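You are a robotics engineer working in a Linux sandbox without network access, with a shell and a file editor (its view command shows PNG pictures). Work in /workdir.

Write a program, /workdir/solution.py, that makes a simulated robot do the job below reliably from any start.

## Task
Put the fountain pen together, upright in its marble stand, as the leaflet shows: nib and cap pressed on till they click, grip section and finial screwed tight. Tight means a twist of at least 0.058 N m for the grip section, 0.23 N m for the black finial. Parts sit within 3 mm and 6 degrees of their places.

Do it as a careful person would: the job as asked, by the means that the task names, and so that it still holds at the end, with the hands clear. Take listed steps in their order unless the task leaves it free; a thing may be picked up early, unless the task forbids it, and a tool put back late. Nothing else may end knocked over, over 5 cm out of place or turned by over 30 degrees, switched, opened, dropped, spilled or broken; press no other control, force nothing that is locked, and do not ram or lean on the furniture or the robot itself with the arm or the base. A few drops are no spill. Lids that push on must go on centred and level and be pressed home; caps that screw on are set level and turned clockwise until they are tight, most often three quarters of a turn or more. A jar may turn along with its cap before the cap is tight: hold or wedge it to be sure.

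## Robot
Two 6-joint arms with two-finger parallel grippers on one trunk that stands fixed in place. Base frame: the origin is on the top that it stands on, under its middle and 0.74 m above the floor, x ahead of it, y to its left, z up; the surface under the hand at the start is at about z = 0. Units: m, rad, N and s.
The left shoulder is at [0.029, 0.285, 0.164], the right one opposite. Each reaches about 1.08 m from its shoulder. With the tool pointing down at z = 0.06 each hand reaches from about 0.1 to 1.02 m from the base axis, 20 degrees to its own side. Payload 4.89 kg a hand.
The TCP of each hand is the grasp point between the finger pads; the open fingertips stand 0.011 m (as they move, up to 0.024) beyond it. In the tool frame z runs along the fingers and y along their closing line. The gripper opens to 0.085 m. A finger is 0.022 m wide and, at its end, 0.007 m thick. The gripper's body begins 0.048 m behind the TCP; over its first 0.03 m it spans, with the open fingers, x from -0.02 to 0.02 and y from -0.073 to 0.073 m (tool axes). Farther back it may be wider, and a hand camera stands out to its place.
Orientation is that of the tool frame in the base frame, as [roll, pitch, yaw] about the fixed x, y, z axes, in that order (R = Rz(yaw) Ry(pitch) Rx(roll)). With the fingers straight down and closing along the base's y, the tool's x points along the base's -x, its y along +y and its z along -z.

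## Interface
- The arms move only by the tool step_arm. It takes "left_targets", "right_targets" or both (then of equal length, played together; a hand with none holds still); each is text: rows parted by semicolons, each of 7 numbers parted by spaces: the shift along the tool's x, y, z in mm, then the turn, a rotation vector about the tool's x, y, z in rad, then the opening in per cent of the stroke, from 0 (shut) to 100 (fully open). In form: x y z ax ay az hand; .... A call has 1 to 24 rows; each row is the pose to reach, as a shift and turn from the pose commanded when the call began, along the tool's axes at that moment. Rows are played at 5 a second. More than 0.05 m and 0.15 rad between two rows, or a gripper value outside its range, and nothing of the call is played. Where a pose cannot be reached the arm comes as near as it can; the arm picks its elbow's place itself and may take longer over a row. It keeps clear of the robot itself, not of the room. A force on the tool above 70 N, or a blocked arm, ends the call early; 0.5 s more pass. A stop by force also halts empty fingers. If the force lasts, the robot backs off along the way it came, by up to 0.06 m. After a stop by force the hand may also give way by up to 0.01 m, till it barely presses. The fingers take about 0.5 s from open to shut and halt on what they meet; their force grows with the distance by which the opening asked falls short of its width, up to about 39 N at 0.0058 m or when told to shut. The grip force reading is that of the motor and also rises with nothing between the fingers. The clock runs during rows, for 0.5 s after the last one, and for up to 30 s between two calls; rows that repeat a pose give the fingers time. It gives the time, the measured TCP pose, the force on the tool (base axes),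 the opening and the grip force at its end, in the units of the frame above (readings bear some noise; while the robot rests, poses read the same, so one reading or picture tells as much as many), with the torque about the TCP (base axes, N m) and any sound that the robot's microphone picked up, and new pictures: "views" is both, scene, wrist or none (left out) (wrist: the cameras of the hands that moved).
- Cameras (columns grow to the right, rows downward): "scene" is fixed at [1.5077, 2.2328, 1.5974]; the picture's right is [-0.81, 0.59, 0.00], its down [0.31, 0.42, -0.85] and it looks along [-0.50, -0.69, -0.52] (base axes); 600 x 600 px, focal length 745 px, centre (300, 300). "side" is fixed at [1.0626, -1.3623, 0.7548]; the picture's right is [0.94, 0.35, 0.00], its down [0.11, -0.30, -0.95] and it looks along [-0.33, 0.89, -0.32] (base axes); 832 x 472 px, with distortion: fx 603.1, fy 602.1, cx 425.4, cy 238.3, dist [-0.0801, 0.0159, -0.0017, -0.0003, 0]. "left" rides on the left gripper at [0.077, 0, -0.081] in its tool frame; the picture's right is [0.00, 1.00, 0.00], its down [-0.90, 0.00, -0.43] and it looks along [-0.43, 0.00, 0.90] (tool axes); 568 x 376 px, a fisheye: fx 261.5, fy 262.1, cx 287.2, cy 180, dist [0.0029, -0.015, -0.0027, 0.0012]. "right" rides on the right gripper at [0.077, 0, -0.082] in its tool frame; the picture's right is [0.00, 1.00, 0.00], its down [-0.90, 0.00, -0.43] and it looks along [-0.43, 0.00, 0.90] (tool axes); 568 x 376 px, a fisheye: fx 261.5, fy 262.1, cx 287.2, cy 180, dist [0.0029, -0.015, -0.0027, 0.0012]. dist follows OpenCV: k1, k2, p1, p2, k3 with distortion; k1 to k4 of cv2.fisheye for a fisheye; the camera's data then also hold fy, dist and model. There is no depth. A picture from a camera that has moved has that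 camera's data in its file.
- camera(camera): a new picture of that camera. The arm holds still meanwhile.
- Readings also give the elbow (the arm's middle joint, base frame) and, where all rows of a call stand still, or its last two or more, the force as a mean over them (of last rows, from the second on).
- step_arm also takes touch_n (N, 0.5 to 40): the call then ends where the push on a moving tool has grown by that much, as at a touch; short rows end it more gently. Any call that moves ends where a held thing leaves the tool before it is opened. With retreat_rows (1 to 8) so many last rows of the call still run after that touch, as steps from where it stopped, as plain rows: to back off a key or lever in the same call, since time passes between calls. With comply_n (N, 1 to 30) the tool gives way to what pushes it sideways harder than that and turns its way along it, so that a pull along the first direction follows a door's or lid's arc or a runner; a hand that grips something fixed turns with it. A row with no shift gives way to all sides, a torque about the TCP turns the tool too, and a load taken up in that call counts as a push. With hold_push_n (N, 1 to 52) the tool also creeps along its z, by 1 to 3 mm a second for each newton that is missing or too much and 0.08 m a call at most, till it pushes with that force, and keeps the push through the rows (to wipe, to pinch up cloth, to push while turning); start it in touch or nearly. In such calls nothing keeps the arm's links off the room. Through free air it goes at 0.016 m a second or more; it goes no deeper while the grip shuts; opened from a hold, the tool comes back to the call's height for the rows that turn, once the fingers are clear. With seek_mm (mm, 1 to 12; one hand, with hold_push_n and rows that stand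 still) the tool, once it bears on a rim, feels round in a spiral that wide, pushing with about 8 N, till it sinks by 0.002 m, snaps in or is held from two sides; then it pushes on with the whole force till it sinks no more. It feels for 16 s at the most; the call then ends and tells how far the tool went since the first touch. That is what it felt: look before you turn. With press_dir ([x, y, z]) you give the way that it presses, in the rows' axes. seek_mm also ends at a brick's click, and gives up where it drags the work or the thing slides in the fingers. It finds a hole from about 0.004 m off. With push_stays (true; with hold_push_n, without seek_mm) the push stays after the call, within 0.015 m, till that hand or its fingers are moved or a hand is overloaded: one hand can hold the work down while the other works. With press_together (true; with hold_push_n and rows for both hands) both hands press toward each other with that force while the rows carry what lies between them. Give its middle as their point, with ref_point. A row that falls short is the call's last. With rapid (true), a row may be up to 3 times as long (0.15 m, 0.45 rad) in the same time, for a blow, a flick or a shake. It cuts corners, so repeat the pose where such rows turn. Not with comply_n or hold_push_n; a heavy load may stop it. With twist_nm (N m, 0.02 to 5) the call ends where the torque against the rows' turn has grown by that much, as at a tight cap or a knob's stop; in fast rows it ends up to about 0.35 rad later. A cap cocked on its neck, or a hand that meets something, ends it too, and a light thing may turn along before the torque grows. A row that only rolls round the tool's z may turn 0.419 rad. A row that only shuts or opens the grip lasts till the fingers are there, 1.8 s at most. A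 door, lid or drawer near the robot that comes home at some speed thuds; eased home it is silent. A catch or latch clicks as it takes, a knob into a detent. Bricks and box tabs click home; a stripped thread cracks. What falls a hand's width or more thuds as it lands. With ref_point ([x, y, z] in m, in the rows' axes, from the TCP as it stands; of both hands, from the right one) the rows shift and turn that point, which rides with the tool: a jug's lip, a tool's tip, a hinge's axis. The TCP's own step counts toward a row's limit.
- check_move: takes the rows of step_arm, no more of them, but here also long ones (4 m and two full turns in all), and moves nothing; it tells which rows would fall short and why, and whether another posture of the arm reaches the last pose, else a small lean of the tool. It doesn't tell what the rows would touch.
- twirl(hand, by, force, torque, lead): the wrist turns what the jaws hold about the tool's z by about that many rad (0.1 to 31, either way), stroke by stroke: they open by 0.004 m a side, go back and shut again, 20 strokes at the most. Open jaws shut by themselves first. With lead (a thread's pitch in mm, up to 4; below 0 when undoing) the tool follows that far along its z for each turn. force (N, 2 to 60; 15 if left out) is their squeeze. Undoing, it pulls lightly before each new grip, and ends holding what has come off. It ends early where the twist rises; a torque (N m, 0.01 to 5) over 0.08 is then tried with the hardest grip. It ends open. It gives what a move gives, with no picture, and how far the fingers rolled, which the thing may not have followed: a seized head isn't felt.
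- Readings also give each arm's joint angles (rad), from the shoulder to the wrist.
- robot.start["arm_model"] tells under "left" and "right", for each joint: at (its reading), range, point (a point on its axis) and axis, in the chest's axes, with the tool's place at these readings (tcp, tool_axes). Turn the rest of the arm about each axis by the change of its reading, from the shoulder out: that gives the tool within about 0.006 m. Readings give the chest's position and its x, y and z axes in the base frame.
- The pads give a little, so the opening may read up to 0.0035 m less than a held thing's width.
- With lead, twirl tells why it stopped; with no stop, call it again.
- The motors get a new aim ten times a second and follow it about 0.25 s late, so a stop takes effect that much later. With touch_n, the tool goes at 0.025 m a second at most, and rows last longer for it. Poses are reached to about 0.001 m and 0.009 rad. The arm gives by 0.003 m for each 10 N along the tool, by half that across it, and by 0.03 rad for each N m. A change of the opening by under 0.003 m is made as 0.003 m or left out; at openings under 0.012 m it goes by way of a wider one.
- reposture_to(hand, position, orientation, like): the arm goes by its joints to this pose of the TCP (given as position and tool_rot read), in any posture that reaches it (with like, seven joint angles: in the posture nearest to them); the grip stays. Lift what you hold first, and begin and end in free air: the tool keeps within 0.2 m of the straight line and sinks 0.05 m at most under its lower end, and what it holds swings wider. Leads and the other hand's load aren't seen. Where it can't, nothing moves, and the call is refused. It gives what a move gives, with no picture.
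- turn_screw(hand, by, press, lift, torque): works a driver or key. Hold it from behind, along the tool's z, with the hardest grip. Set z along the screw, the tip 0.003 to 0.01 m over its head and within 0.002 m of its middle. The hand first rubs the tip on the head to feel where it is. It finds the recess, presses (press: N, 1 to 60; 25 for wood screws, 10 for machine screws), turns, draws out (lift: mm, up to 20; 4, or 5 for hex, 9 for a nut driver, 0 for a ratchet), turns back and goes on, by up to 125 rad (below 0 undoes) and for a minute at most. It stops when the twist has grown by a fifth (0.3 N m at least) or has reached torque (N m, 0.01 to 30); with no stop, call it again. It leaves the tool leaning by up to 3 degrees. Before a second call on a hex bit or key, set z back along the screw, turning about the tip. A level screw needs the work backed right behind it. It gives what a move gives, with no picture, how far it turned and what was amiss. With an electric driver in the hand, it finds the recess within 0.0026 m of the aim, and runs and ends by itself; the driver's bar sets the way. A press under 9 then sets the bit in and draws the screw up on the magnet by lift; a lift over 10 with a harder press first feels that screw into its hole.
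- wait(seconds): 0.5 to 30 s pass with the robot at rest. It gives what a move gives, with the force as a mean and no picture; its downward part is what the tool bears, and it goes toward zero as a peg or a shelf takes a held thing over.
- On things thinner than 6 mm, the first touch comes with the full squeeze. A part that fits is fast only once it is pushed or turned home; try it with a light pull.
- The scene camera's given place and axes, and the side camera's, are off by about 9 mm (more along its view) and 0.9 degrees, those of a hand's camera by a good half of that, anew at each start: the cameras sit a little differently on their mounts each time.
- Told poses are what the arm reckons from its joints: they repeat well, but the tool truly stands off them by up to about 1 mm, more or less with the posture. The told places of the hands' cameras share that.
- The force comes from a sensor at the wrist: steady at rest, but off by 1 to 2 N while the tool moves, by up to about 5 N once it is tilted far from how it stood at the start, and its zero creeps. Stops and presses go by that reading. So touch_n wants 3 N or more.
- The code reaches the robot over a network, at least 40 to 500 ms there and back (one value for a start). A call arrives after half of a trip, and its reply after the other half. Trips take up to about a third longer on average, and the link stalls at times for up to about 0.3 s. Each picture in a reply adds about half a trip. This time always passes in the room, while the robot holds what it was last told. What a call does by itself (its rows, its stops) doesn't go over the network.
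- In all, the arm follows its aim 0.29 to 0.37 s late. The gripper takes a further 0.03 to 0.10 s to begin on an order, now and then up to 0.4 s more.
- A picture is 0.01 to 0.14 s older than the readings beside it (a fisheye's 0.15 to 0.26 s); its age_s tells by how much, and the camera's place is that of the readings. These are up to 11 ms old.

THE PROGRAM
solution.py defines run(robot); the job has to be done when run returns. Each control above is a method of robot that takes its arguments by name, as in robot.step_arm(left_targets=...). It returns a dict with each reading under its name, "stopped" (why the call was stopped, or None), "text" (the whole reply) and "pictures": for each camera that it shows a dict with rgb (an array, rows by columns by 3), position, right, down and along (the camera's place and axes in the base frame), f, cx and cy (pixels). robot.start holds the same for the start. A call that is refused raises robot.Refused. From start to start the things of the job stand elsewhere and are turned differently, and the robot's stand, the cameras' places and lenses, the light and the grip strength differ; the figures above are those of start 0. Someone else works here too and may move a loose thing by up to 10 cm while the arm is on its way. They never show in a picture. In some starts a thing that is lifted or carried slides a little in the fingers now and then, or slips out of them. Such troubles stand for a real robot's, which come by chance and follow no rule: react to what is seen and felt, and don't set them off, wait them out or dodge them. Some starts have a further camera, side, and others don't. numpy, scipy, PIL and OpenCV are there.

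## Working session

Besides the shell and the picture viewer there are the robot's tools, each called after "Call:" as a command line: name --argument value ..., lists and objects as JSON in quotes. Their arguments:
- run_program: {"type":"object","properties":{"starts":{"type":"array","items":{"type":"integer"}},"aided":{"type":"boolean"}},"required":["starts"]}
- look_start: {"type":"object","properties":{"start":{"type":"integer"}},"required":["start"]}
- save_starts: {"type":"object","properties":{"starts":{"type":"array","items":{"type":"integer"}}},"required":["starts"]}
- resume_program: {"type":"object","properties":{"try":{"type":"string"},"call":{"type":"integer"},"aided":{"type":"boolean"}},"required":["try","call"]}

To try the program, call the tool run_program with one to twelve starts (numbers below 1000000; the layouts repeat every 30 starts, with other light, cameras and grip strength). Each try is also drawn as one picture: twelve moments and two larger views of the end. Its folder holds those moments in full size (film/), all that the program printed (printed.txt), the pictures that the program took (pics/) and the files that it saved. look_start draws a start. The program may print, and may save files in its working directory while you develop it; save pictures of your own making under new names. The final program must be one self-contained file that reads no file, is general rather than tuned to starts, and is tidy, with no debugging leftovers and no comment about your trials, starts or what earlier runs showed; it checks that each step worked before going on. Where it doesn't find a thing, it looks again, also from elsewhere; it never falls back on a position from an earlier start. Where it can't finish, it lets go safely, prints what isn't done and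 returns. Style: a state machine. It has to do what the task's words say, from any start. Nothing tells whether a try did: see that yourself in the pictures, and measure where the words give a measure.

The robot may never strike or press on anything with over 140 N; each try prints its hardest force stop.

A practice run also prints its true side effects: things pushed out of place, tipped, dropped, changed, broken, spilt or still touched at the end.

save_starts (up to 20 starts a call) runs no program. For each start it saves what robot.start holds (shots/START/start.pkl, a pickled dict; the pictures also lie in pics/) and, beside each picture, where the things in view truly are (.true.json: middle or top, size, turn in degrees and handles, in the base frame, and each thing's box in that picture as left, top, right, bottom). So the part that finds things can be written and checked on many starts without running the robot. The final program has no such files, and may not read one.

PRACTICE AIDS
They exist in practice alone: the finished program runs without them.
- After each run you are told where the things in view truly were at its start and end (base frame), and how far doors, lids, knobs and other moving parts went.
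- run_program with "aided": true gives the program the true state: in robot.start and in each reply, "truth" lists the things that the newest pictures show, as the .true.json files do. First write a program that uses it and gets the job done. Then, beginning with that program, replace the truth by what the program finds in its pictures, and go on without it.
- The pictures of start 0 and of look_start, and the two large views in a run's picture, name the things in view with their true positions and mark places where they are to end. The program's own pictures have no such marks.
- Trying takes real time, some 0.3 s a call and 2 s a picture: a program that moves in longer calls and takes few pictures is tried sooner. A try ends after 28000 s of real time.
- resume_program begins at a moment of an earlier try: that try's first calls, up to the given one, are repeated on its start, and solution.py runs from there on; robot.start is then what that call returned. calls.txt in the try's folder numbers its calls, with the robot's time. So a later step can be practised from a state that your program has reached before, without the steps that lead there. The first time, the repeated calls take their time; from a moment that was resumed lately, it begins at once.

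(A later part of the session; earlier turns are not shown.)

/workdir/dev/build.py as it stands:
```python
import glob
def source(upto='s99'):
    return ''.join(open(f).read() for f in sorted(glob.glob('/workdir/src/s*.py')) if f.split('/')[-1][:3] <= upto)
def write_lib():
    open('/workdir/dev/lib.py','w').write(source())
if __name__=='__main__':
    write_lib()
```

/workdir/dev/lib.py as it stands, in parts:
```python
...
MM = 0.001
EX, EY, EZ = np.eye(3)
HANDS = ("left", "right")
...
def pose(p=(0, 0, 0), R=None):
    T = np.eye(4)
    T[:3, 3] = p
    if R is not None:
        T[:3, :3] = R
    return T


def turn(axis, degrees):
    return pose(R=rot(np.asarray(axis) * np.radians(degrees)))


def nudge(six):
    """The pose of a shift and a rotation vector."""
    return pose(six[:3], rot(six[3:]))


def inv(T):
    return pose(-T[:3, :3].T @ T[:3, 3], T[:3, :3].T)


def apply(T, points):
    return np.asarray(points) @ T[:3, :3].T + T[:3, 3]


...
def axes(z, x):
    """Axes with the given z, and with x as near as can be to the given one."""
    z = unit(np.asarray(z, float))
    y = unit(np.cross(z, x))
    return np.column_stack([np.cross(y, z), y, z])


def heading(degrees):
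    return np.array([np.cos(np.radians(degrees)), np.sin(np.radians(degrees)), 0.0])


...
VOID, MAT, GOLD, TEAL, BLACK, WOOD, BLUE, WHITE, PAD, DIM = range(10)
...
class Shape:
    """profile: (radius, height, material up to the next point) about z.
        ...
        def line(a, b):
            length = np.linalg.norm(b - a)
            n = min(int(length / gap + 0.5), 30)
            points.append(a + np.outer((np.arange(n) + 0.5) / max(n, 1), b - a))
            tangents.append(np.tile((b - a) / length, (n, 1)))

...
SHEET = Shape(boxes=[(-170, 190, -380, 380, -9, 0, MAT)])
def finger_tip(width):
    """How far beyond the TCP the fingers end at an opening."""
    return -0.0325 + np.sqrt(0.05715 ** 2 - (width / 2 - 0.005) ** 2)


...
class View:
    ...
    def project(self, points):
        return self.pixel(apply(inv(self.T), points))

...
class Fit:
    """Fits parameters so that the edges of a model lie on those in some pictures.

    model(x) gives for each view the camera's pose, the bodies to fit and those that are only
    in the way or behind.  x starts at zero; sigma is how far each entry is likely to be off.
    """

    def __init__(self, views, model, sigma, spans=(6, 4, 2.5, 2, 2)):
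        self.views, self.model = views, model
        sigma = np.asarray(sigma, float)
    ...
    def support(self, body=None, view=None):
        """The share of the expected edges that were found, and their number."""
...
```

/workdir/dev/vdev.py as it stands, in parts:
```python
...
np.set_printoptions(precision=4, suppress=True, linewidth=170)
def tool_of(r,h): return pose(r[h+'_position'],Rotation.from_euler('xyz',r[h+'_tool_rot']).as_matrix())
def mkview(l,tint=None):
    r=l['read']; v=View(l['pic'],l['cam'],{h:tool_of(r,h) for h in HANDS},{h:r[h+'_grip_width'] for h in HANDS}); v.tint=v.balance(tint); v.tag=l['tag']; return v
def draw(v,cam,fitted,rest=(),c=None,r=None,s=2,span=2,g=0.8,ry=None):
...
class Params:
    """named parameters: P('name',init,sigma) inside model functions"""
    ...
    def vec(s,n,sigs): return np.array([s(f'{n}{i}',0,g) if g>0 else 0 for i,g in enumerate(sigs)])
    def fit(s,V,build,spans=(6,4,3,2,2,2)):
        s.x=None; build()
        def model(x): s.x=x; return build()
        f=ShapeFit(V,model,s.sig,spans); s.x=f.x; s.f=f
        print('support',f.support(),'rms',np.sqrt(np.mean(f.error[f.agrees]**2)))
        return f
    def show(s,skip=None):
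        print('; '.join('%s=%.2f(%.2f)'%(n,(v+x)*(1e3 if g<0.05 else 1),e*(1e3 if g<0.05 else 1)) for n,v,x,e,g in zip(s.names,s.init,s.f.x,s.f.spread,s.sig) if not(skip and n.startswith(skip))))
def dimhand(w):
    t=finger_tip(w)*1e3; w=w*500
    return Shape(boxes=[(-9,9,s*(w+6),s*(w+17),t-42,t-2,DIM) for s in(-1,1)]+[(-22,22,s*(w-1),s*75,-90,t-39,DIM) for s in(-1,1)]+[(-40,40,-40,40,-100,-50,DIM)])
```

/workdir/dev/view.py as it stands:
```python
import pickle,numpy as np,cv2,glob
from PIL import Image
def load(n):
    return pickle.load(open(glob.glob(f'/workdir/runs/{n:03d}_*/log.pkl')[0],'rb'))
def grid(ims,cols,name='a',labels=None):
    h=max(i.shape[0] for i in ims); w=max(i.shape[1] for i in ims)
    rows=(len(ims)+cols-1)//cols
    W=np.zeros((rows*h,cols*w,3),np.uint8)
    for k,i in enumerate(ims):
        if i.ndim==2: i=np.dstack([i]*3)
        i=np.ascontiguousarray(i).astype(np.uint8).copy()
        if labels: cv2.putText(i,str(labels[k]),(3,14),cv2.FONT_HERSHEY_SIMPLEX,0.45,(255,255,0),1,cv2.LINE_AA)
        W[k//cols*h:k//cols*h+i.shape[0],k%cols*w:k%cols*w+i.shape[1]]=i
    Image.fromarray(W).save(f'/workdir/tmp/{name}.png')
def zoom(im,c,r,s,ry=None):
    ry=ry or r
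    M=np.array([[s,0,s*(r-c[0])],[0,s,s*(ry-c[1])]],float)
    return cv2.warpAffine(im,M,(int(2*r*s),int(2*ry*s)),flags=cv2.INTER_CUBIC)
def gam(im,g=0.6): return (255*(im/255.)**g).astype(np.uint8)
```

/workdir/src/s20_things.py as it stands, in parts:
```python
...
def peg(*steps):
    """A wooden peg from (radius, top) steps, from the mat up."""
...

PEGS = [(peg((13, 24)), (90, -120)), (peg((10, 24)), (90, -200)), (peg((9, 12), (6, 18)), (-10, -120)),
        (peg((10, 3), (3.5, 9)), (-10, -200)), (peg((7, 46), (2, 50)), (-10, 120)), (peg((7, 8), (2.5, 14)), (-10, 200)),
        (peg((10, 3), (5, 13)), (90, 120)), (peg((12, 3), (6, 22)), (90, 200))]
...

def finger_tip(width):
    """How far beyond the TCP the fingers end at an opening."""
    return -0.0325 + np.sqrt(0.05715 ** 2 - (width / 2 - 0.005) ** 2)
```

View /workdir/tmp/a.png

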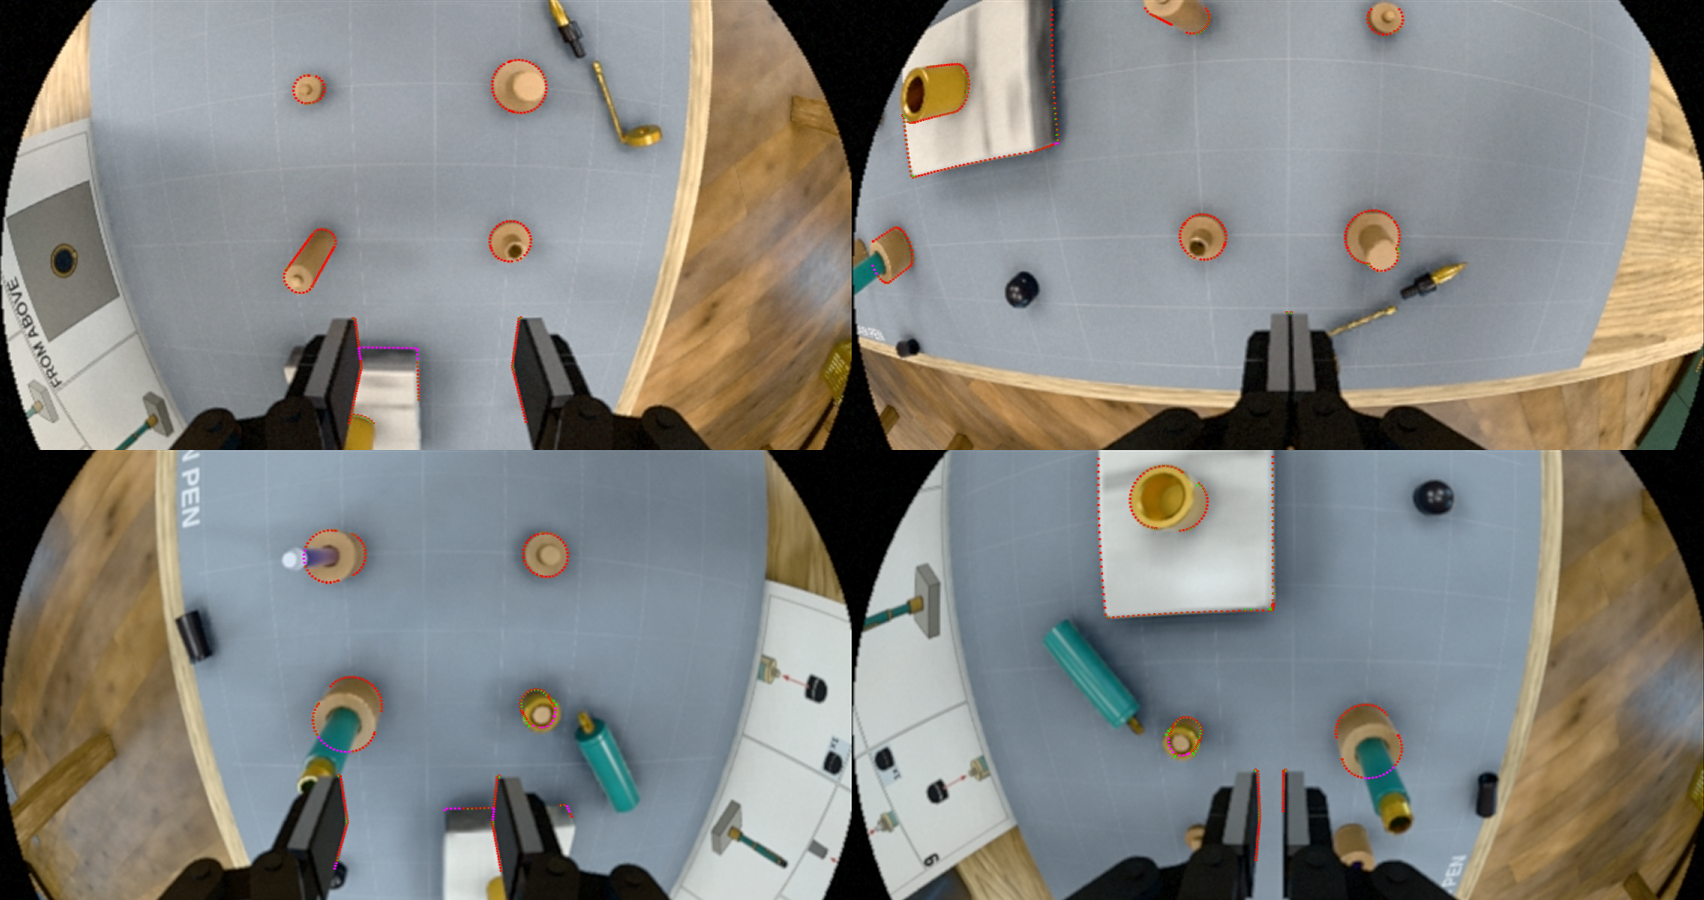

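```bash
cd /workdir/dev && cat > c3.py <<'E'
from vdev import *
L=load(4)
V=[mkview(l,np.array([-0.15,0,0.12])) for l in L]
for v in V: v.image=(v.rgb/np.array([115,125,140])).astype(np.float32)
P=Params()
B0=pose([0.505,0,0.009])
H=[dimhand(v.widths[v.hand]) for v in V]
NOM=pose([0.077,0,-0.081],axes([-0.4307,0,0.9025],[0,1,0]))
def build():
    T=pose([P('x0',0.335,0.01),0,P('z0',0.0,0.002)])@turn(EY,-P('tilt',30,5.))
    hw=P('hw',210,0.5)
    sh=Shape(boxes=[(-1,0,-hw,hw,0,P('len',305,10.),WHITE)])
    out=[]
    for k,(v,h) in enumerate(zip(V,H)):
        t=v.told@inv(NOM)
        cam=t@NOM@nudge(P.vec('m'+v.hand,[.005]*3+[.01]*3))
        w=v.widths[v.hand]; tip=finger_tip(w)*1e3-.8; hw=w*500; px=10.3; pl=37.5
        pads=Shape(boxes=[(-px,px,s*hw,s*(hw+1.3),tip-pl,tip,PAD) for s in(-1,1)]+[(-px-.01,px+.01,s*(hw+1.3),s*(hw+7.5),tip-pl,tip+.01,DIM) for s in(-1,1)])
        out.append((cam,[(sh,T),(pads,t)],[(SHEET,B0),(h,t)]))
    return out
f=P.fit(V,build,(14,12,10,8,6,4,3,2,2)); P.show('_')
M=build()
grid([np.rot90(draw(V[k],*M[k],s=1),2) for k in (0,2,3,8,10,12)],3)
E
python3 c3.py
```

```text
support (np.float64(0.8017408123791102), 829) rms 0.33610281870887243
x0=339.92(1.38); z0=0.20(1.94); tilt=29.84(0.20); hw=210.02(0.42); len=306.93(2.39); mleft0=-1.32(0.13); mleft1=3.09(0.39); mleft2=-3.31(0.12); mleft3=-6.82(3.34); mleft4=2.70(0.85); mleft5=1.65(1.31)Traceback (most recent call last):
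  File "/workdir/dev/c3.py", line 23, in <module>
    grid([np.rot90(draw(V[k],*M[k],s=1),2) for k in (0,2,3,8,10,12)],3)
                        ~^^^
IndexError: list index out of range
```

View /workdir/tmp/a.png

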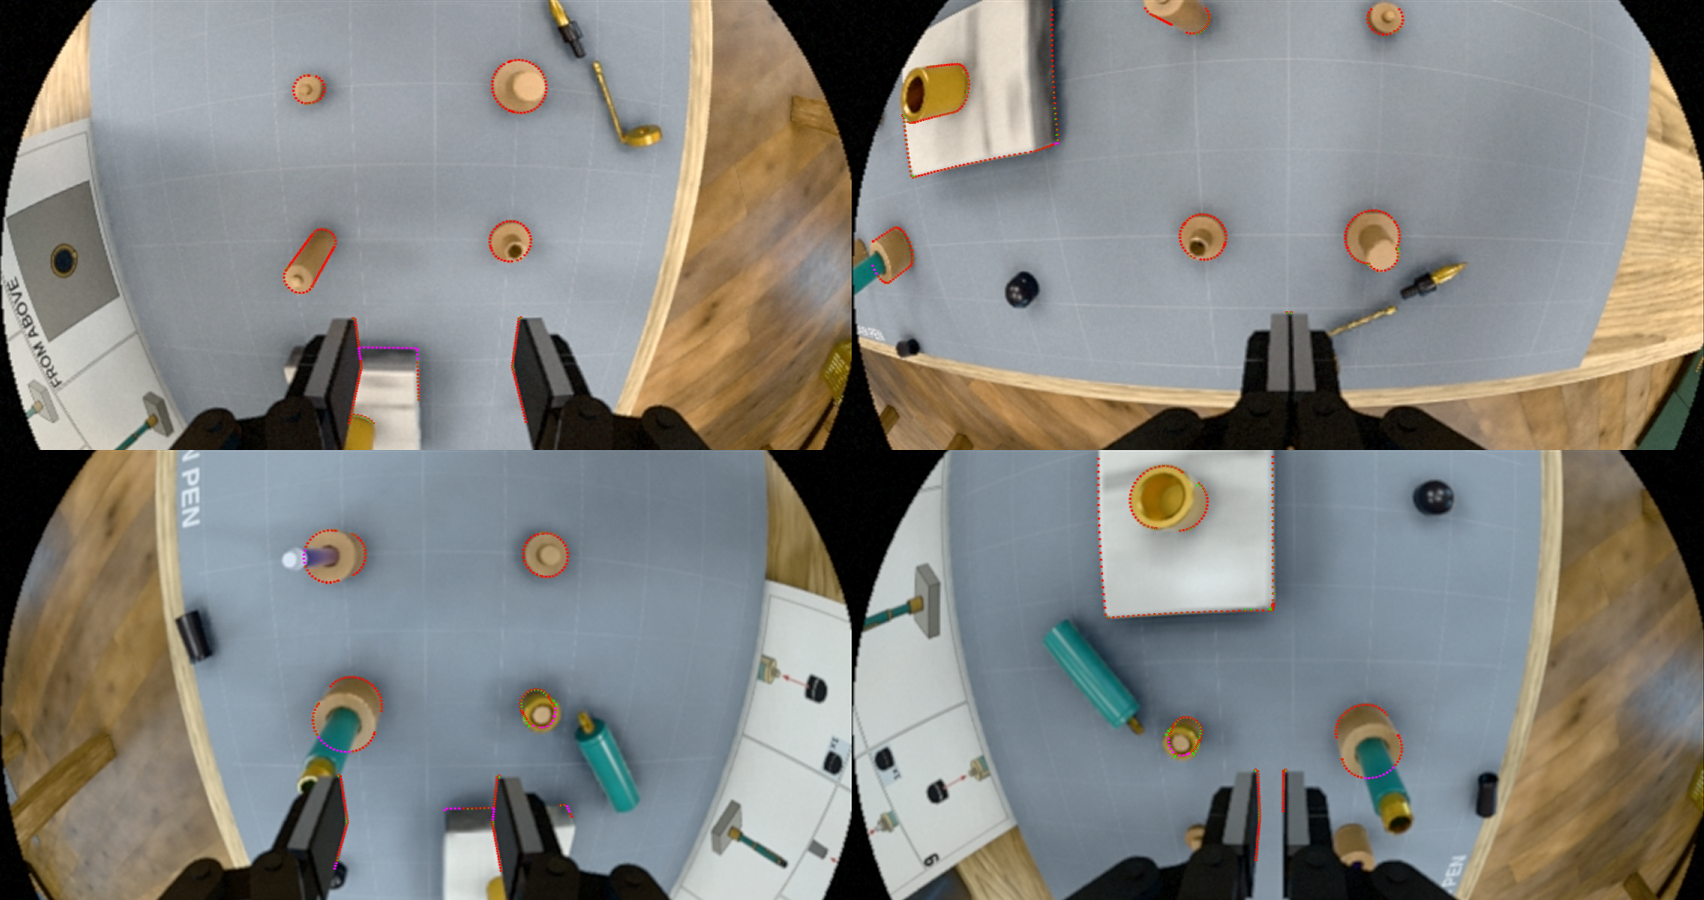

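```bash
cd /workdir
cd src && cat > s40_arm.py <<'E'


# ---------------------------------------------------------------------------
# The arms: joints, and room to move in
# ---------------------------------------------------------------------------

class Arm:
    """Joint model of an arm in its usual posture: elbow up, wrist not flipped."""

    UPPER, FORE, SHOULDER, SIDE, WRIST, TOOL = 0.425, 0.392, 0.138, 0.134, 0.1, 0.242

    def __init__(self, start, hand):
        model = start["arm_model"][hand]
        self.mirror = np.array([1.0, 1.0 if hand == "right" else -1.0, 1.0])
        self.base = (np.array(model["point"][0]) + start["chest position"]) * self.mirror
        self.low, self.high = np.delete(np.array(model["range"]), 2, axis=0).T + [[0.06], [-0.06]]
        self.low[2], self.low[4], self.high[4] = 0.3, 0.3, np.pi - 0.3

    def forward(self, q):
        """The tool's pose, and the line through the middles of the links."""
        out, side = heading(np.degrees(q[0])), heading(np.degrees(q[0]) + 90)
        elbow = self.base + self.UPPER * (np.sin(q[1]) * out + np.cos(q[1]) * EZ)
        wrist = elbow + self.FORE * (np.sin(q[1] + q[2]) * out + np.cos(q[1] + q[2]) * EZ)
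        dip = q[1] + q[2] - q[3]
        link = np.cos(dip) * out - np.sin(dip) * EZ
        centre = wrist + self.SIDE * side + self.WRIST * link
        z = np.cos(q[4]) * side - np.sin(q[4]) * (np.sin(dip) * out + np.cos(dip) * EZ)
        x = -np.cos(q[5]) * link - np.sin(q[5]) * np.cross(z, link)
        chain = np.array([self.base + self.SHOULDER * side, elbow + self.SHOULDER * side, elbow, wrist,
                          wrist + self.SIDE * side, wrist + self.SIDE * side - 0.02 * link, centre,
                          centre - 0.02 * z, centre + 0.13 * z])
        return pose((centre + self.TOOL * z) * self.mirror, axes(z * self.mirror, x * self.mirror)), chain * self.mirror

    def joints(self, T):
        """Joint angles for a pose of the tool, or None."""
        x, z = T[:3, 0] * self.mirror, T[:3, 2] * self.mirror
        centre = T[:3, 3] * self.mirror - self.TOOL * z - self.base
        radius = np.hypot(*centre[:2])
        if radius < self.SIDE + 0.05:
            return None
        pan = np.arctan2(centre[1], centre[0]) - np.arcsin(self.SIDE / radius)
        out, side = heading(np.degrees(pan)), heading(np.degrees(pan) + 90)
        dip = np.arctan2(-z @ out, -z[2])
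        link = np.cos(dip) * out - np.sin(dip) * EZ
        wrist = centre - self.WRIST * link
        ahead, up = wrist @ out, wrist[2]
        cosine = (ahead ** 2 + up ** 2 - self.UPPER ** 2 - self.FORE ** 2) / (2 * self.UPPER * self.FORE)
        if abs(cosine) > 1:
            return None
        elbow = np.arccos(cosine)
        lift = np.arctan2(ahead, up) - np.arctan2(self.FORE * np.sin(elbow), self.UPPER + self.FORE * cosine)
        q = np.array([pan, lift, elbow, (lift + elbow - dip - self.low[3]) % (2 * np.pi) + self.low[3],
                      np.arccos(np.clip(z @ side, -1, 1)), np.arctan2(-x @ np.cross(z, link), -x @ link)])
        return q if ((q > self.low) & (q < self.high)).all() else None


LINKS = [(0.05, 22), (0.06, 4), (0.042, 12), (0.044, 5), (0.044, 1), (0.042, 4), (0.042, 1), (0.042, 6)]


def link_balls(chain):
    """Balls (x, y, z, radius) that cover an arm down to its gripper."""
    return np.vstack([np.c_[a + np.outer(np.arange(n + 1) / n, b - a), np.full(n + 1, radius)]
                      for a, b, (radius, n) in zip(chain, chain[1:], LINKS)])


def hand_balls(width):
    """Balls that cover a gripper at an opening, in the tool's frame; its pads are bare points."""
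    w, tip = width / 2 / MM, finger_tip(width) / MM
    knuckle = np.array([w + 29, tip - 46])
    elbow = np.array([62 + 0.1 * w, -44 - 0.55 * w])
    finger = [(x, w + y, tip - z, 0) for x in (-11, -5.5, 0, 5.5, 11) for y in (0, 7.5) for z in (0, 5, 11, 18, 27, 37)]
    finger += [(x, w + 10, tip - z, 4.5) for x in (-4, 4) for z in (9, 16, 23, 30)]
    finger += [(x, w + y, tip - 45, 8) for x in (-12, 0, 12) for y in (10, 24)]
    finger += [(x, *(knuckle + t * (elbow - knuckle)), 8) for x in (-10, 10) for t in (0.33, 0.66, 1)]
    finger += [(x, (w + 10) * (1 - t) + 14 * t, (tip - 45) * (1 - t) - 70 * t, 9) for x in (-12, 12) for t in (0.33, 0.66)]
    finger += [(0, 22, -70, 24), (0, 45, -72, 16)]
    body = [(0, 0, -100, 40), (-48, 0, -92, 21), (-48, 0, -112, 21), (52, 0, -104, 10), (66, 0, -98, 10), (83, 0, -92, 22)]
    finger = np.array(finger)
    return np.vstack([finger, finger * [1, -1, 1, 1], body]) * MM


def placed(T, balls):
    return np.c_[apply(T, balls[:, :3]), balls[:, 3]]


class Solids:
    """Boxes (pose, half sizes) and drums (pose, radius, half height), each with a margin to keep."""

    def __init__(self, boxes=(), drums=()):
        items = [(T, half, margin) for T, half, margin in boxes]
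        items += [(T, (r, r, half), margin) for T, r, half, margin in drums]
        frames = np.array([inv(T) for T, _, _ in items])
        self.R, self.p = frames[:, :3, :3].transpose(0, 2, 1), frames[:, None, :3, 3]
        self.half = np.array([half for _, half, _ in items])[:, None]
        self.margin = np.array([margin for _, _, margin in items])[:, None]
        self.boxes = len(boxes)

    def room(self, balls):
        """The least distance of any ball from any solid, less the solid's margin."""
        d = np.abs(balls[:, :3] @ self.R + self.p)
        d[self.boxes:, :, 0] = np.hypot(d[self.boxes:, :, 0], d[self.boxes:, :, 1])
        d[self.boxes:, :, 1] = -1.0
        d -= self.half
        outside = np.maximum(d, 0)
        distance = np.sqrt(np.einsum("ijk,ijk->ij", outside, outside)) + np.minimum(d.max(2), 0)
        return (distance - self.margin - balls[:, 3]).min()


def room_between(a, b):
    """The least distance between two sets of balls."""
    square = (a[:, :3] ** 2).sum(1)[:, None] + (b[:, :3] ** 2).sum(1) - 2 * a[:, :3] @ b[:, :3].T
    return (np.sqrt(np.maximum(square, 0)) - a[:, 3:] - b[:, 3]).min()
E
cd ../dev && cat > c4.py <<'E'
from vdev import *
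st=pickle.load(open('/workdir/shots/0/start.pkl','rb'))
A={h:Arm(st,h) for h in HANDS}
L=[l for l in load(5) if l['tag']=='g']
ims=[]
for k in (0,2,3):
    l=L[k]; v=mkview(l); v.T=v.told@nudge(np.array([-1.3,3.1,-3.3,-7,2.7,1.6])*1e-3)
    T=v.tools['right']; q=A['right'].joints(T); T2,ch=A['right'].forward(q)
    print(q,l['read']['right_joint angles'],np.abs(T-T2).max())
    balls=np.vstack([placed(T,hand_balls(v.widths['right'])),link_balls(ch)[-12:]])
    c=np.array([290,240]); r=95; s=3
    im=gam(zoom(l['pic']['rgb'],c,r,s),0.5)
    for b in balls:
        u=(v.project(b[:3])-c+r)*s; rr=b[3]/np.linalg.norm(b[:3]-v.T[:3,3])*262*s
        cv2.circle(im,tuple(u.astype(int)),max(int(rr),1),(255,0,0),1,cv2.LINE_AA)
    ims.append(np.rot90(im,2))
grid(ims,3)
# counter position from the scene pictures
ims=[]
for s in (0,12):
  st=pickle.load(open(f'/workdir/shots/{s}/start.pkl','rb')); p=st['pictures']['scene']
  for z in (0.16,0.0):
    X,Y=np.meshgrid(np.arange(-0.2,1.0,0.003),np.arange(-0.7,1.0,0.003),indexing='ij')
    d=np.dstack([X,Y,X*0+z])-p['position']; u=(p['cx']+p['f']*(d@p['right'])/(d@p['along'])).astype(np.float32); w=(p['cy']+p['f']*(d@p['down'])/(d@p['along'])).astype(np.float32)
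    im=cv2.remap(p['rgb'],u,w,cv2.INTER_CUBIC)
    for y in np.arange(-0.6,1,0.2): cv2.line(im,(int((y+.7)/.003),0),(int((y+.7)/.003),400),(255,0,0),1); cv2.putText(im,'%.1f'%y,(int((y+.7)/.003),395),0,0.4,(255,255,0))
    for x in (0.5,0.7): cv2.line(im,(0,int((x+.2)/.003)),(600,int((x+.2)/.003)),(255,0,0),1)
    ims.append(im)
grid(ims[:3],3,'b')
E
python3 c4.py
```

```text
[0.3799 0.2674 1.6465 1.9137 1.5713 0.3793] [0.38, 0.267, 0.0, 1.648, 1.915, 1.571, 0.38] 1.1102230246251565e-16
[ 0.38    0.2672  1.6464  1.913   1.5706 -1.1896] [0.38, 0.267, 0.0, 1.646, 1.913, 1.571, -1.189] 1.3877787807814457e-16
[ 0.38    0.2672  1.6464  1.913   1.5706 -1.1896] [0.38, 0.267, 0.0, 1.646, 1.913, 1.571, -1.189] 1.3877787807814457e-16
```

View /workdir/tmp/a.png

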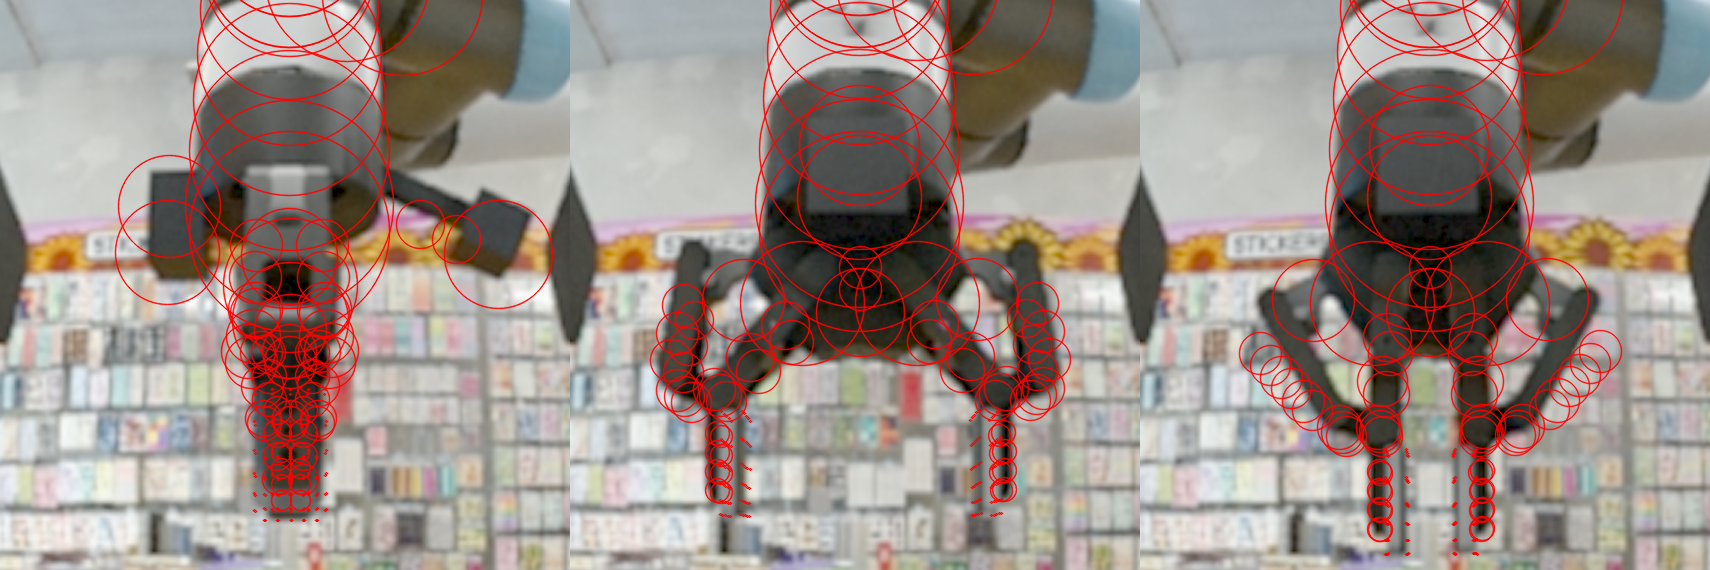

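View /workdir/tmp/b.png

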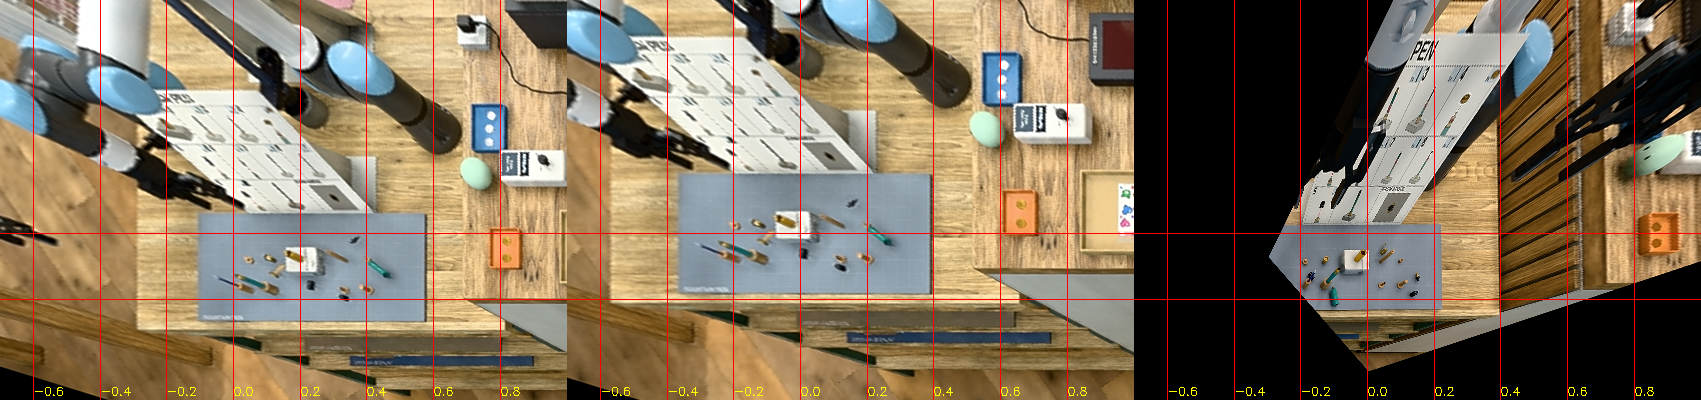

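```bash
cd /workdir/src && sed -i 's/elbow = np.array(\[62 + 0.1 \* w, -44 - 0.55 \* w\])/elbow = np.array([63 + 0.05 * w, -58 - 0.52 * w])/; s/for t in (0.33, 0.66, 1)\]/for t in (0.25, 0.5, 0.75, 1)]/' s40_arm.py && python3 - <<'E'
import re
s=open('/workdir/src/s20_things.py').read()
a=s.index('PEGS = ['); b=s.index('def finger_tip')
s=s[:a]+'''PEGS = [(peg((16, 25)), (90, -120)), (peg((11.6, 26)), (90, -200)), (peg((8.5, 12), (5.5, 18)), (-10, -120)),
        (peg((11, 3), (3.5, 9)), (-10, -200)), (peg((6.9, 45), (2, 50)), (-10, 120)),
        (peg((6.9, 7), (2.5, 14)), (-10, 200)), (peg((11, 3), (4.8, 15)), (90, 120)), (peg((13, 3), (6.7, 23)), (90, 200))]
SOCKET = Shape([(12, 22, GOLD), (12, 52, GOLD), (8.5, 52, GOLD), (8.5, 24, GOLD), (0, 24, GOLD)])
MARBLE = Shape(boxes=[(-39.7, 39.7, -49.7, 49.7, 0, 22, WHITE)])
SHEET = Shape(boxes=[(-170, 190, -380, 380, -9, 0, MAT)])


'''+s[b:].replace('-0.0325','-0.033')
open('/workdir/src/s20_things.py','w').write(s)
E
cd ../dev && cat >> vdev.py <<'E'
NOM=pose([0.077,0,-0.081],axes([-0.4307,0,0.9025],[0,1,0]))
def devpads(w,px=10.3):
    tip=finger_tip(w)*1e3; hw=w*500; pl=37.5
    return Shape(boxes=[(-px,px,s*hw,s*(hw+1.3),tip-pl,tip,PAD) for s in(-1,1)]+[(-px-.01,px+.01,s*(hw+1.3),s*(hw+7.5),tip-pl,tip+.01,DIM) for s in(-1,1)])
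def devboard(B): return [(s,B@pose([x*MM,y*MM,0])) for s,(x,y) in PEGS]+[(SOCKET,B),(MARBLE,B)]
def devcal(V,B,m0=None):
    """calibrate views on the board; sets v.T and v.tool"""
    P=Params(); H=[dimhand(v.widths[v.hand]) for v in V]; PD=[devpads(v.widths[v.hand]) for v in V]; b=devboard(B)
    def build():
        out=[]
        for k,v in enumerate(V):
            t=pose(v.tools[v.hand][:3,3],(v.told@inv(NOM))[:3,:3])
            t=pose(P.vec('off'+v.hand,[.002]*3))@t@nudge(P.vec(f'_v{k}_',[.0004]*3+[.001]*3))
            cam=t@NOM@nudge(P.vec('m'+v.hand,[.005]*3+[.01]*3)+(0 if m0 is None else np.array(m0[v.hand])*1e-3))
            out.append((cam,b+[(PD[k],t)],[(SHEET,B),(H[k],t)]))
        return out
    P.x=None; build()
    def model(x): P.x=x; return build()
    P.f=f=Fit(V,model,P.sig,(12,10,8,6,4,3,2,2)); P.x=f.x
    print(f.support()); P.show('_')
    for v,(cam,fi,re) in zip(V,build()): v.T=cam; v.tool=fi[-1][1]; v.scene=fi+re
    return P
def lying(c,az,zmid,roll=0,dip=0):
    """part's z axis along azimuth az, point at height zmid (mm) of the axis at c"""
    return pose(c)@turn(EZ,az)@turn(EY,90-dip)@turn(EZ,roll)@pose([0,0,-zmid*MM])
E
cat > c5.py <<'E'
from vdev import *
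V=[mkview(l) for l in load(5) if l['tag'] in ('nib','cap','fin')]
devcal(V,pose([0.505,0,0.009]),{'left':[-1.3,3.1,-3.3,-7,2.7,1.6]})
pickle.dump(V,open('/workdir/tmp/V5.pkl','wb'))
L=load(6)
V=[mkview(l) for l in L if l['cam']=='left']
devcal(V,pose([0.455,-0.1,0.009]))
pickle.dump([v for v in V if v.tag=='clip'],open('/workdir/tmp/V6.pkl','wb'))
E
python3 c5.py
cat > c6.py <<'E'
from vdev import *
V=pickle.load(open('/workdir/tmp/V5.pkl','rb'))
def go(V,shape,T0,c,r,ry,s):
    P=Params()
    def build():
        T=pose(P.vec('p',[.002,.002,.001]))@T0@nudge(P.vec('r',[0,0,0,.03,.03,.3]))
        sh=shape(P)
        return [(v.T,[(sh,T)],v.scene) for v in V]
    P.fit(V,build,(6,4,3,2,2,2)); P.show(); M=build(); print(M[0][1][0][1])
    return [draw(v,*m,c=c,r=r,ry=ry,s=s) for v,m in zip(V,M)]
def cap(P):
    r0,r1,h,rs,H=P('r0',9.7),P('r1',9.7),P('h',66),P('rs',3),P('H',76)
    return Shape([(0,0,TEAL),(r0,0,TEAL),(r1,h-.7,TEAL),(r1-.7,h,TEAL),(rs,h,GOLD),(rs,H-.7,GOLD),(rs-.7,H,GOLD),(0,H,GOLD)])
def nib(P):
    rs,z1,rc,z2=P('rs',2.7),P('z1',9),P('rc',5),P('z2',19)
    return Shape([(0,0,BLACK),(rs-.6,0,BLACK),(rs,1,BLACK),(rs,z1,BLACK),(rc,z1,BLACK),(rc,z2,BLACK),(3.3,z2,DIM),(3.3,30,DIM),(0.3,39,DIM),(0,39,DIM)])
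def fin(P):
    r=P('r',9);h=P('h',10);H=P('H',18)
    return Shape([(r,0,BLACK),(r,h,BLACK),(P('r1',8),h+.4*(H-h),BLACK),(P('r2',5.6),h+.78*(H-h),BLACK),(P('r3',2.5),H-.3,BLACK),(0,H,BLACK)])
ims=go([v for v in V if v.tag in('cap','nib')],cap,lying([0.525,0.235,0.019],232,38),[0.525,0.235,0.019],130,70,2)[3:4]
ims+=go([v for v in V if v.tag=='nib'],nib,lying([0.428,0.156,0.014],127,19.5),[0.428,0.156,0.014],65,35,4)
ims+=go(V[3:],fin,pose([0.622,0.122,0.009]),[0.622,0.122,0.018],65,35,4)[3:]
grid(ims,3)
E
python3 c6.py
```

```text
(np.float64(0.8462210572302316), 1937)
offleft0=-0.63(0.16); offleft1=-0.07(0.16); offleft2=-0.75(0.24); mleft0=0.47(0.11); mleft1=-0.19(0.20); mleft2=0.91(0.14); mleft3=1.88(1.15); mleft4=-3.58(0.86); mleft5=0.05(0.75)
(np.float64(0.8665302410186448), 3811)
offleft0=-0.38(0.13); offleft1=0.12(0.13); offleft2=-1.20(0.17); mleft0=-1.59(0.08); mleft1=1.51(0.16); mleft2=-0.18(0.10); mleft3=-9.99(0.87); mleft4=-1.93(0.60); mleft5=3.43(0.44)
support (np.float64(0.859344894026975), 446) rms 0.34156211804584163
p0=-0.44(0.12); p1=0.82(0.10); p2=-0.69(0.21); r3=-6.13(1.92); r4=-2.37(4.36); r5=0.00(0.30); r0=9.29(0.09); r1=9.31(0.07); h=64.25(0.18); rs=2.75(0.11); H=75.47(0.26)
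[[-0.0014  0.7918 -0.6108  0.548 ]
 [-0.0019 -0.6108 -0.7918  0.2658]
 [-1.      0.0001  0.0024  0.0183]
 [ 0.      0.      0.      1.    ]]
support (np.float64(0.9574468085106383), 180) rms 0.31736074923845103
p0=-0.26(0.11); p1=0.12(0.12); p2=-0.57(0.20); r3=7.95(9.04); r4=1.41(17.83); r5=-0.00(0.30); rs=2.77(0.08); z1=9.13(0.21); rc=4.83(0.07); z2=17.60(0.20)
[[ 0.0009 -0.8034 -0.5954  0.4395]
 [-0.0011 -0.5954  0.8034  0.1405]
 [-1.     -0.0001 -0.0014  0.0134]
 [ 0.      0.      0.      1.    ]]
support (np.float64(0.9313725490196079), 190) rms 0.3400462719322256
p0=-0.09(0.19); p1=-0.02(0.18); p2=-0.09(0.60); r3=2.73(19.56); r4=-6.03(21.39); r5=0.00(0.30); r=8.79(0.06); h=10.66(0.67); H=17.23(0.68); r1=7.80(0.18); r2=5.39(0.59)
[[ 1.     -0.0006 -0.006   0.6219]
 [ 0.0005  1.     -0.0027  0.122 ]
 [ 0.006   0.0027  1.      0.0089]
 [ 0.      0.      0.      1.    ]]
```

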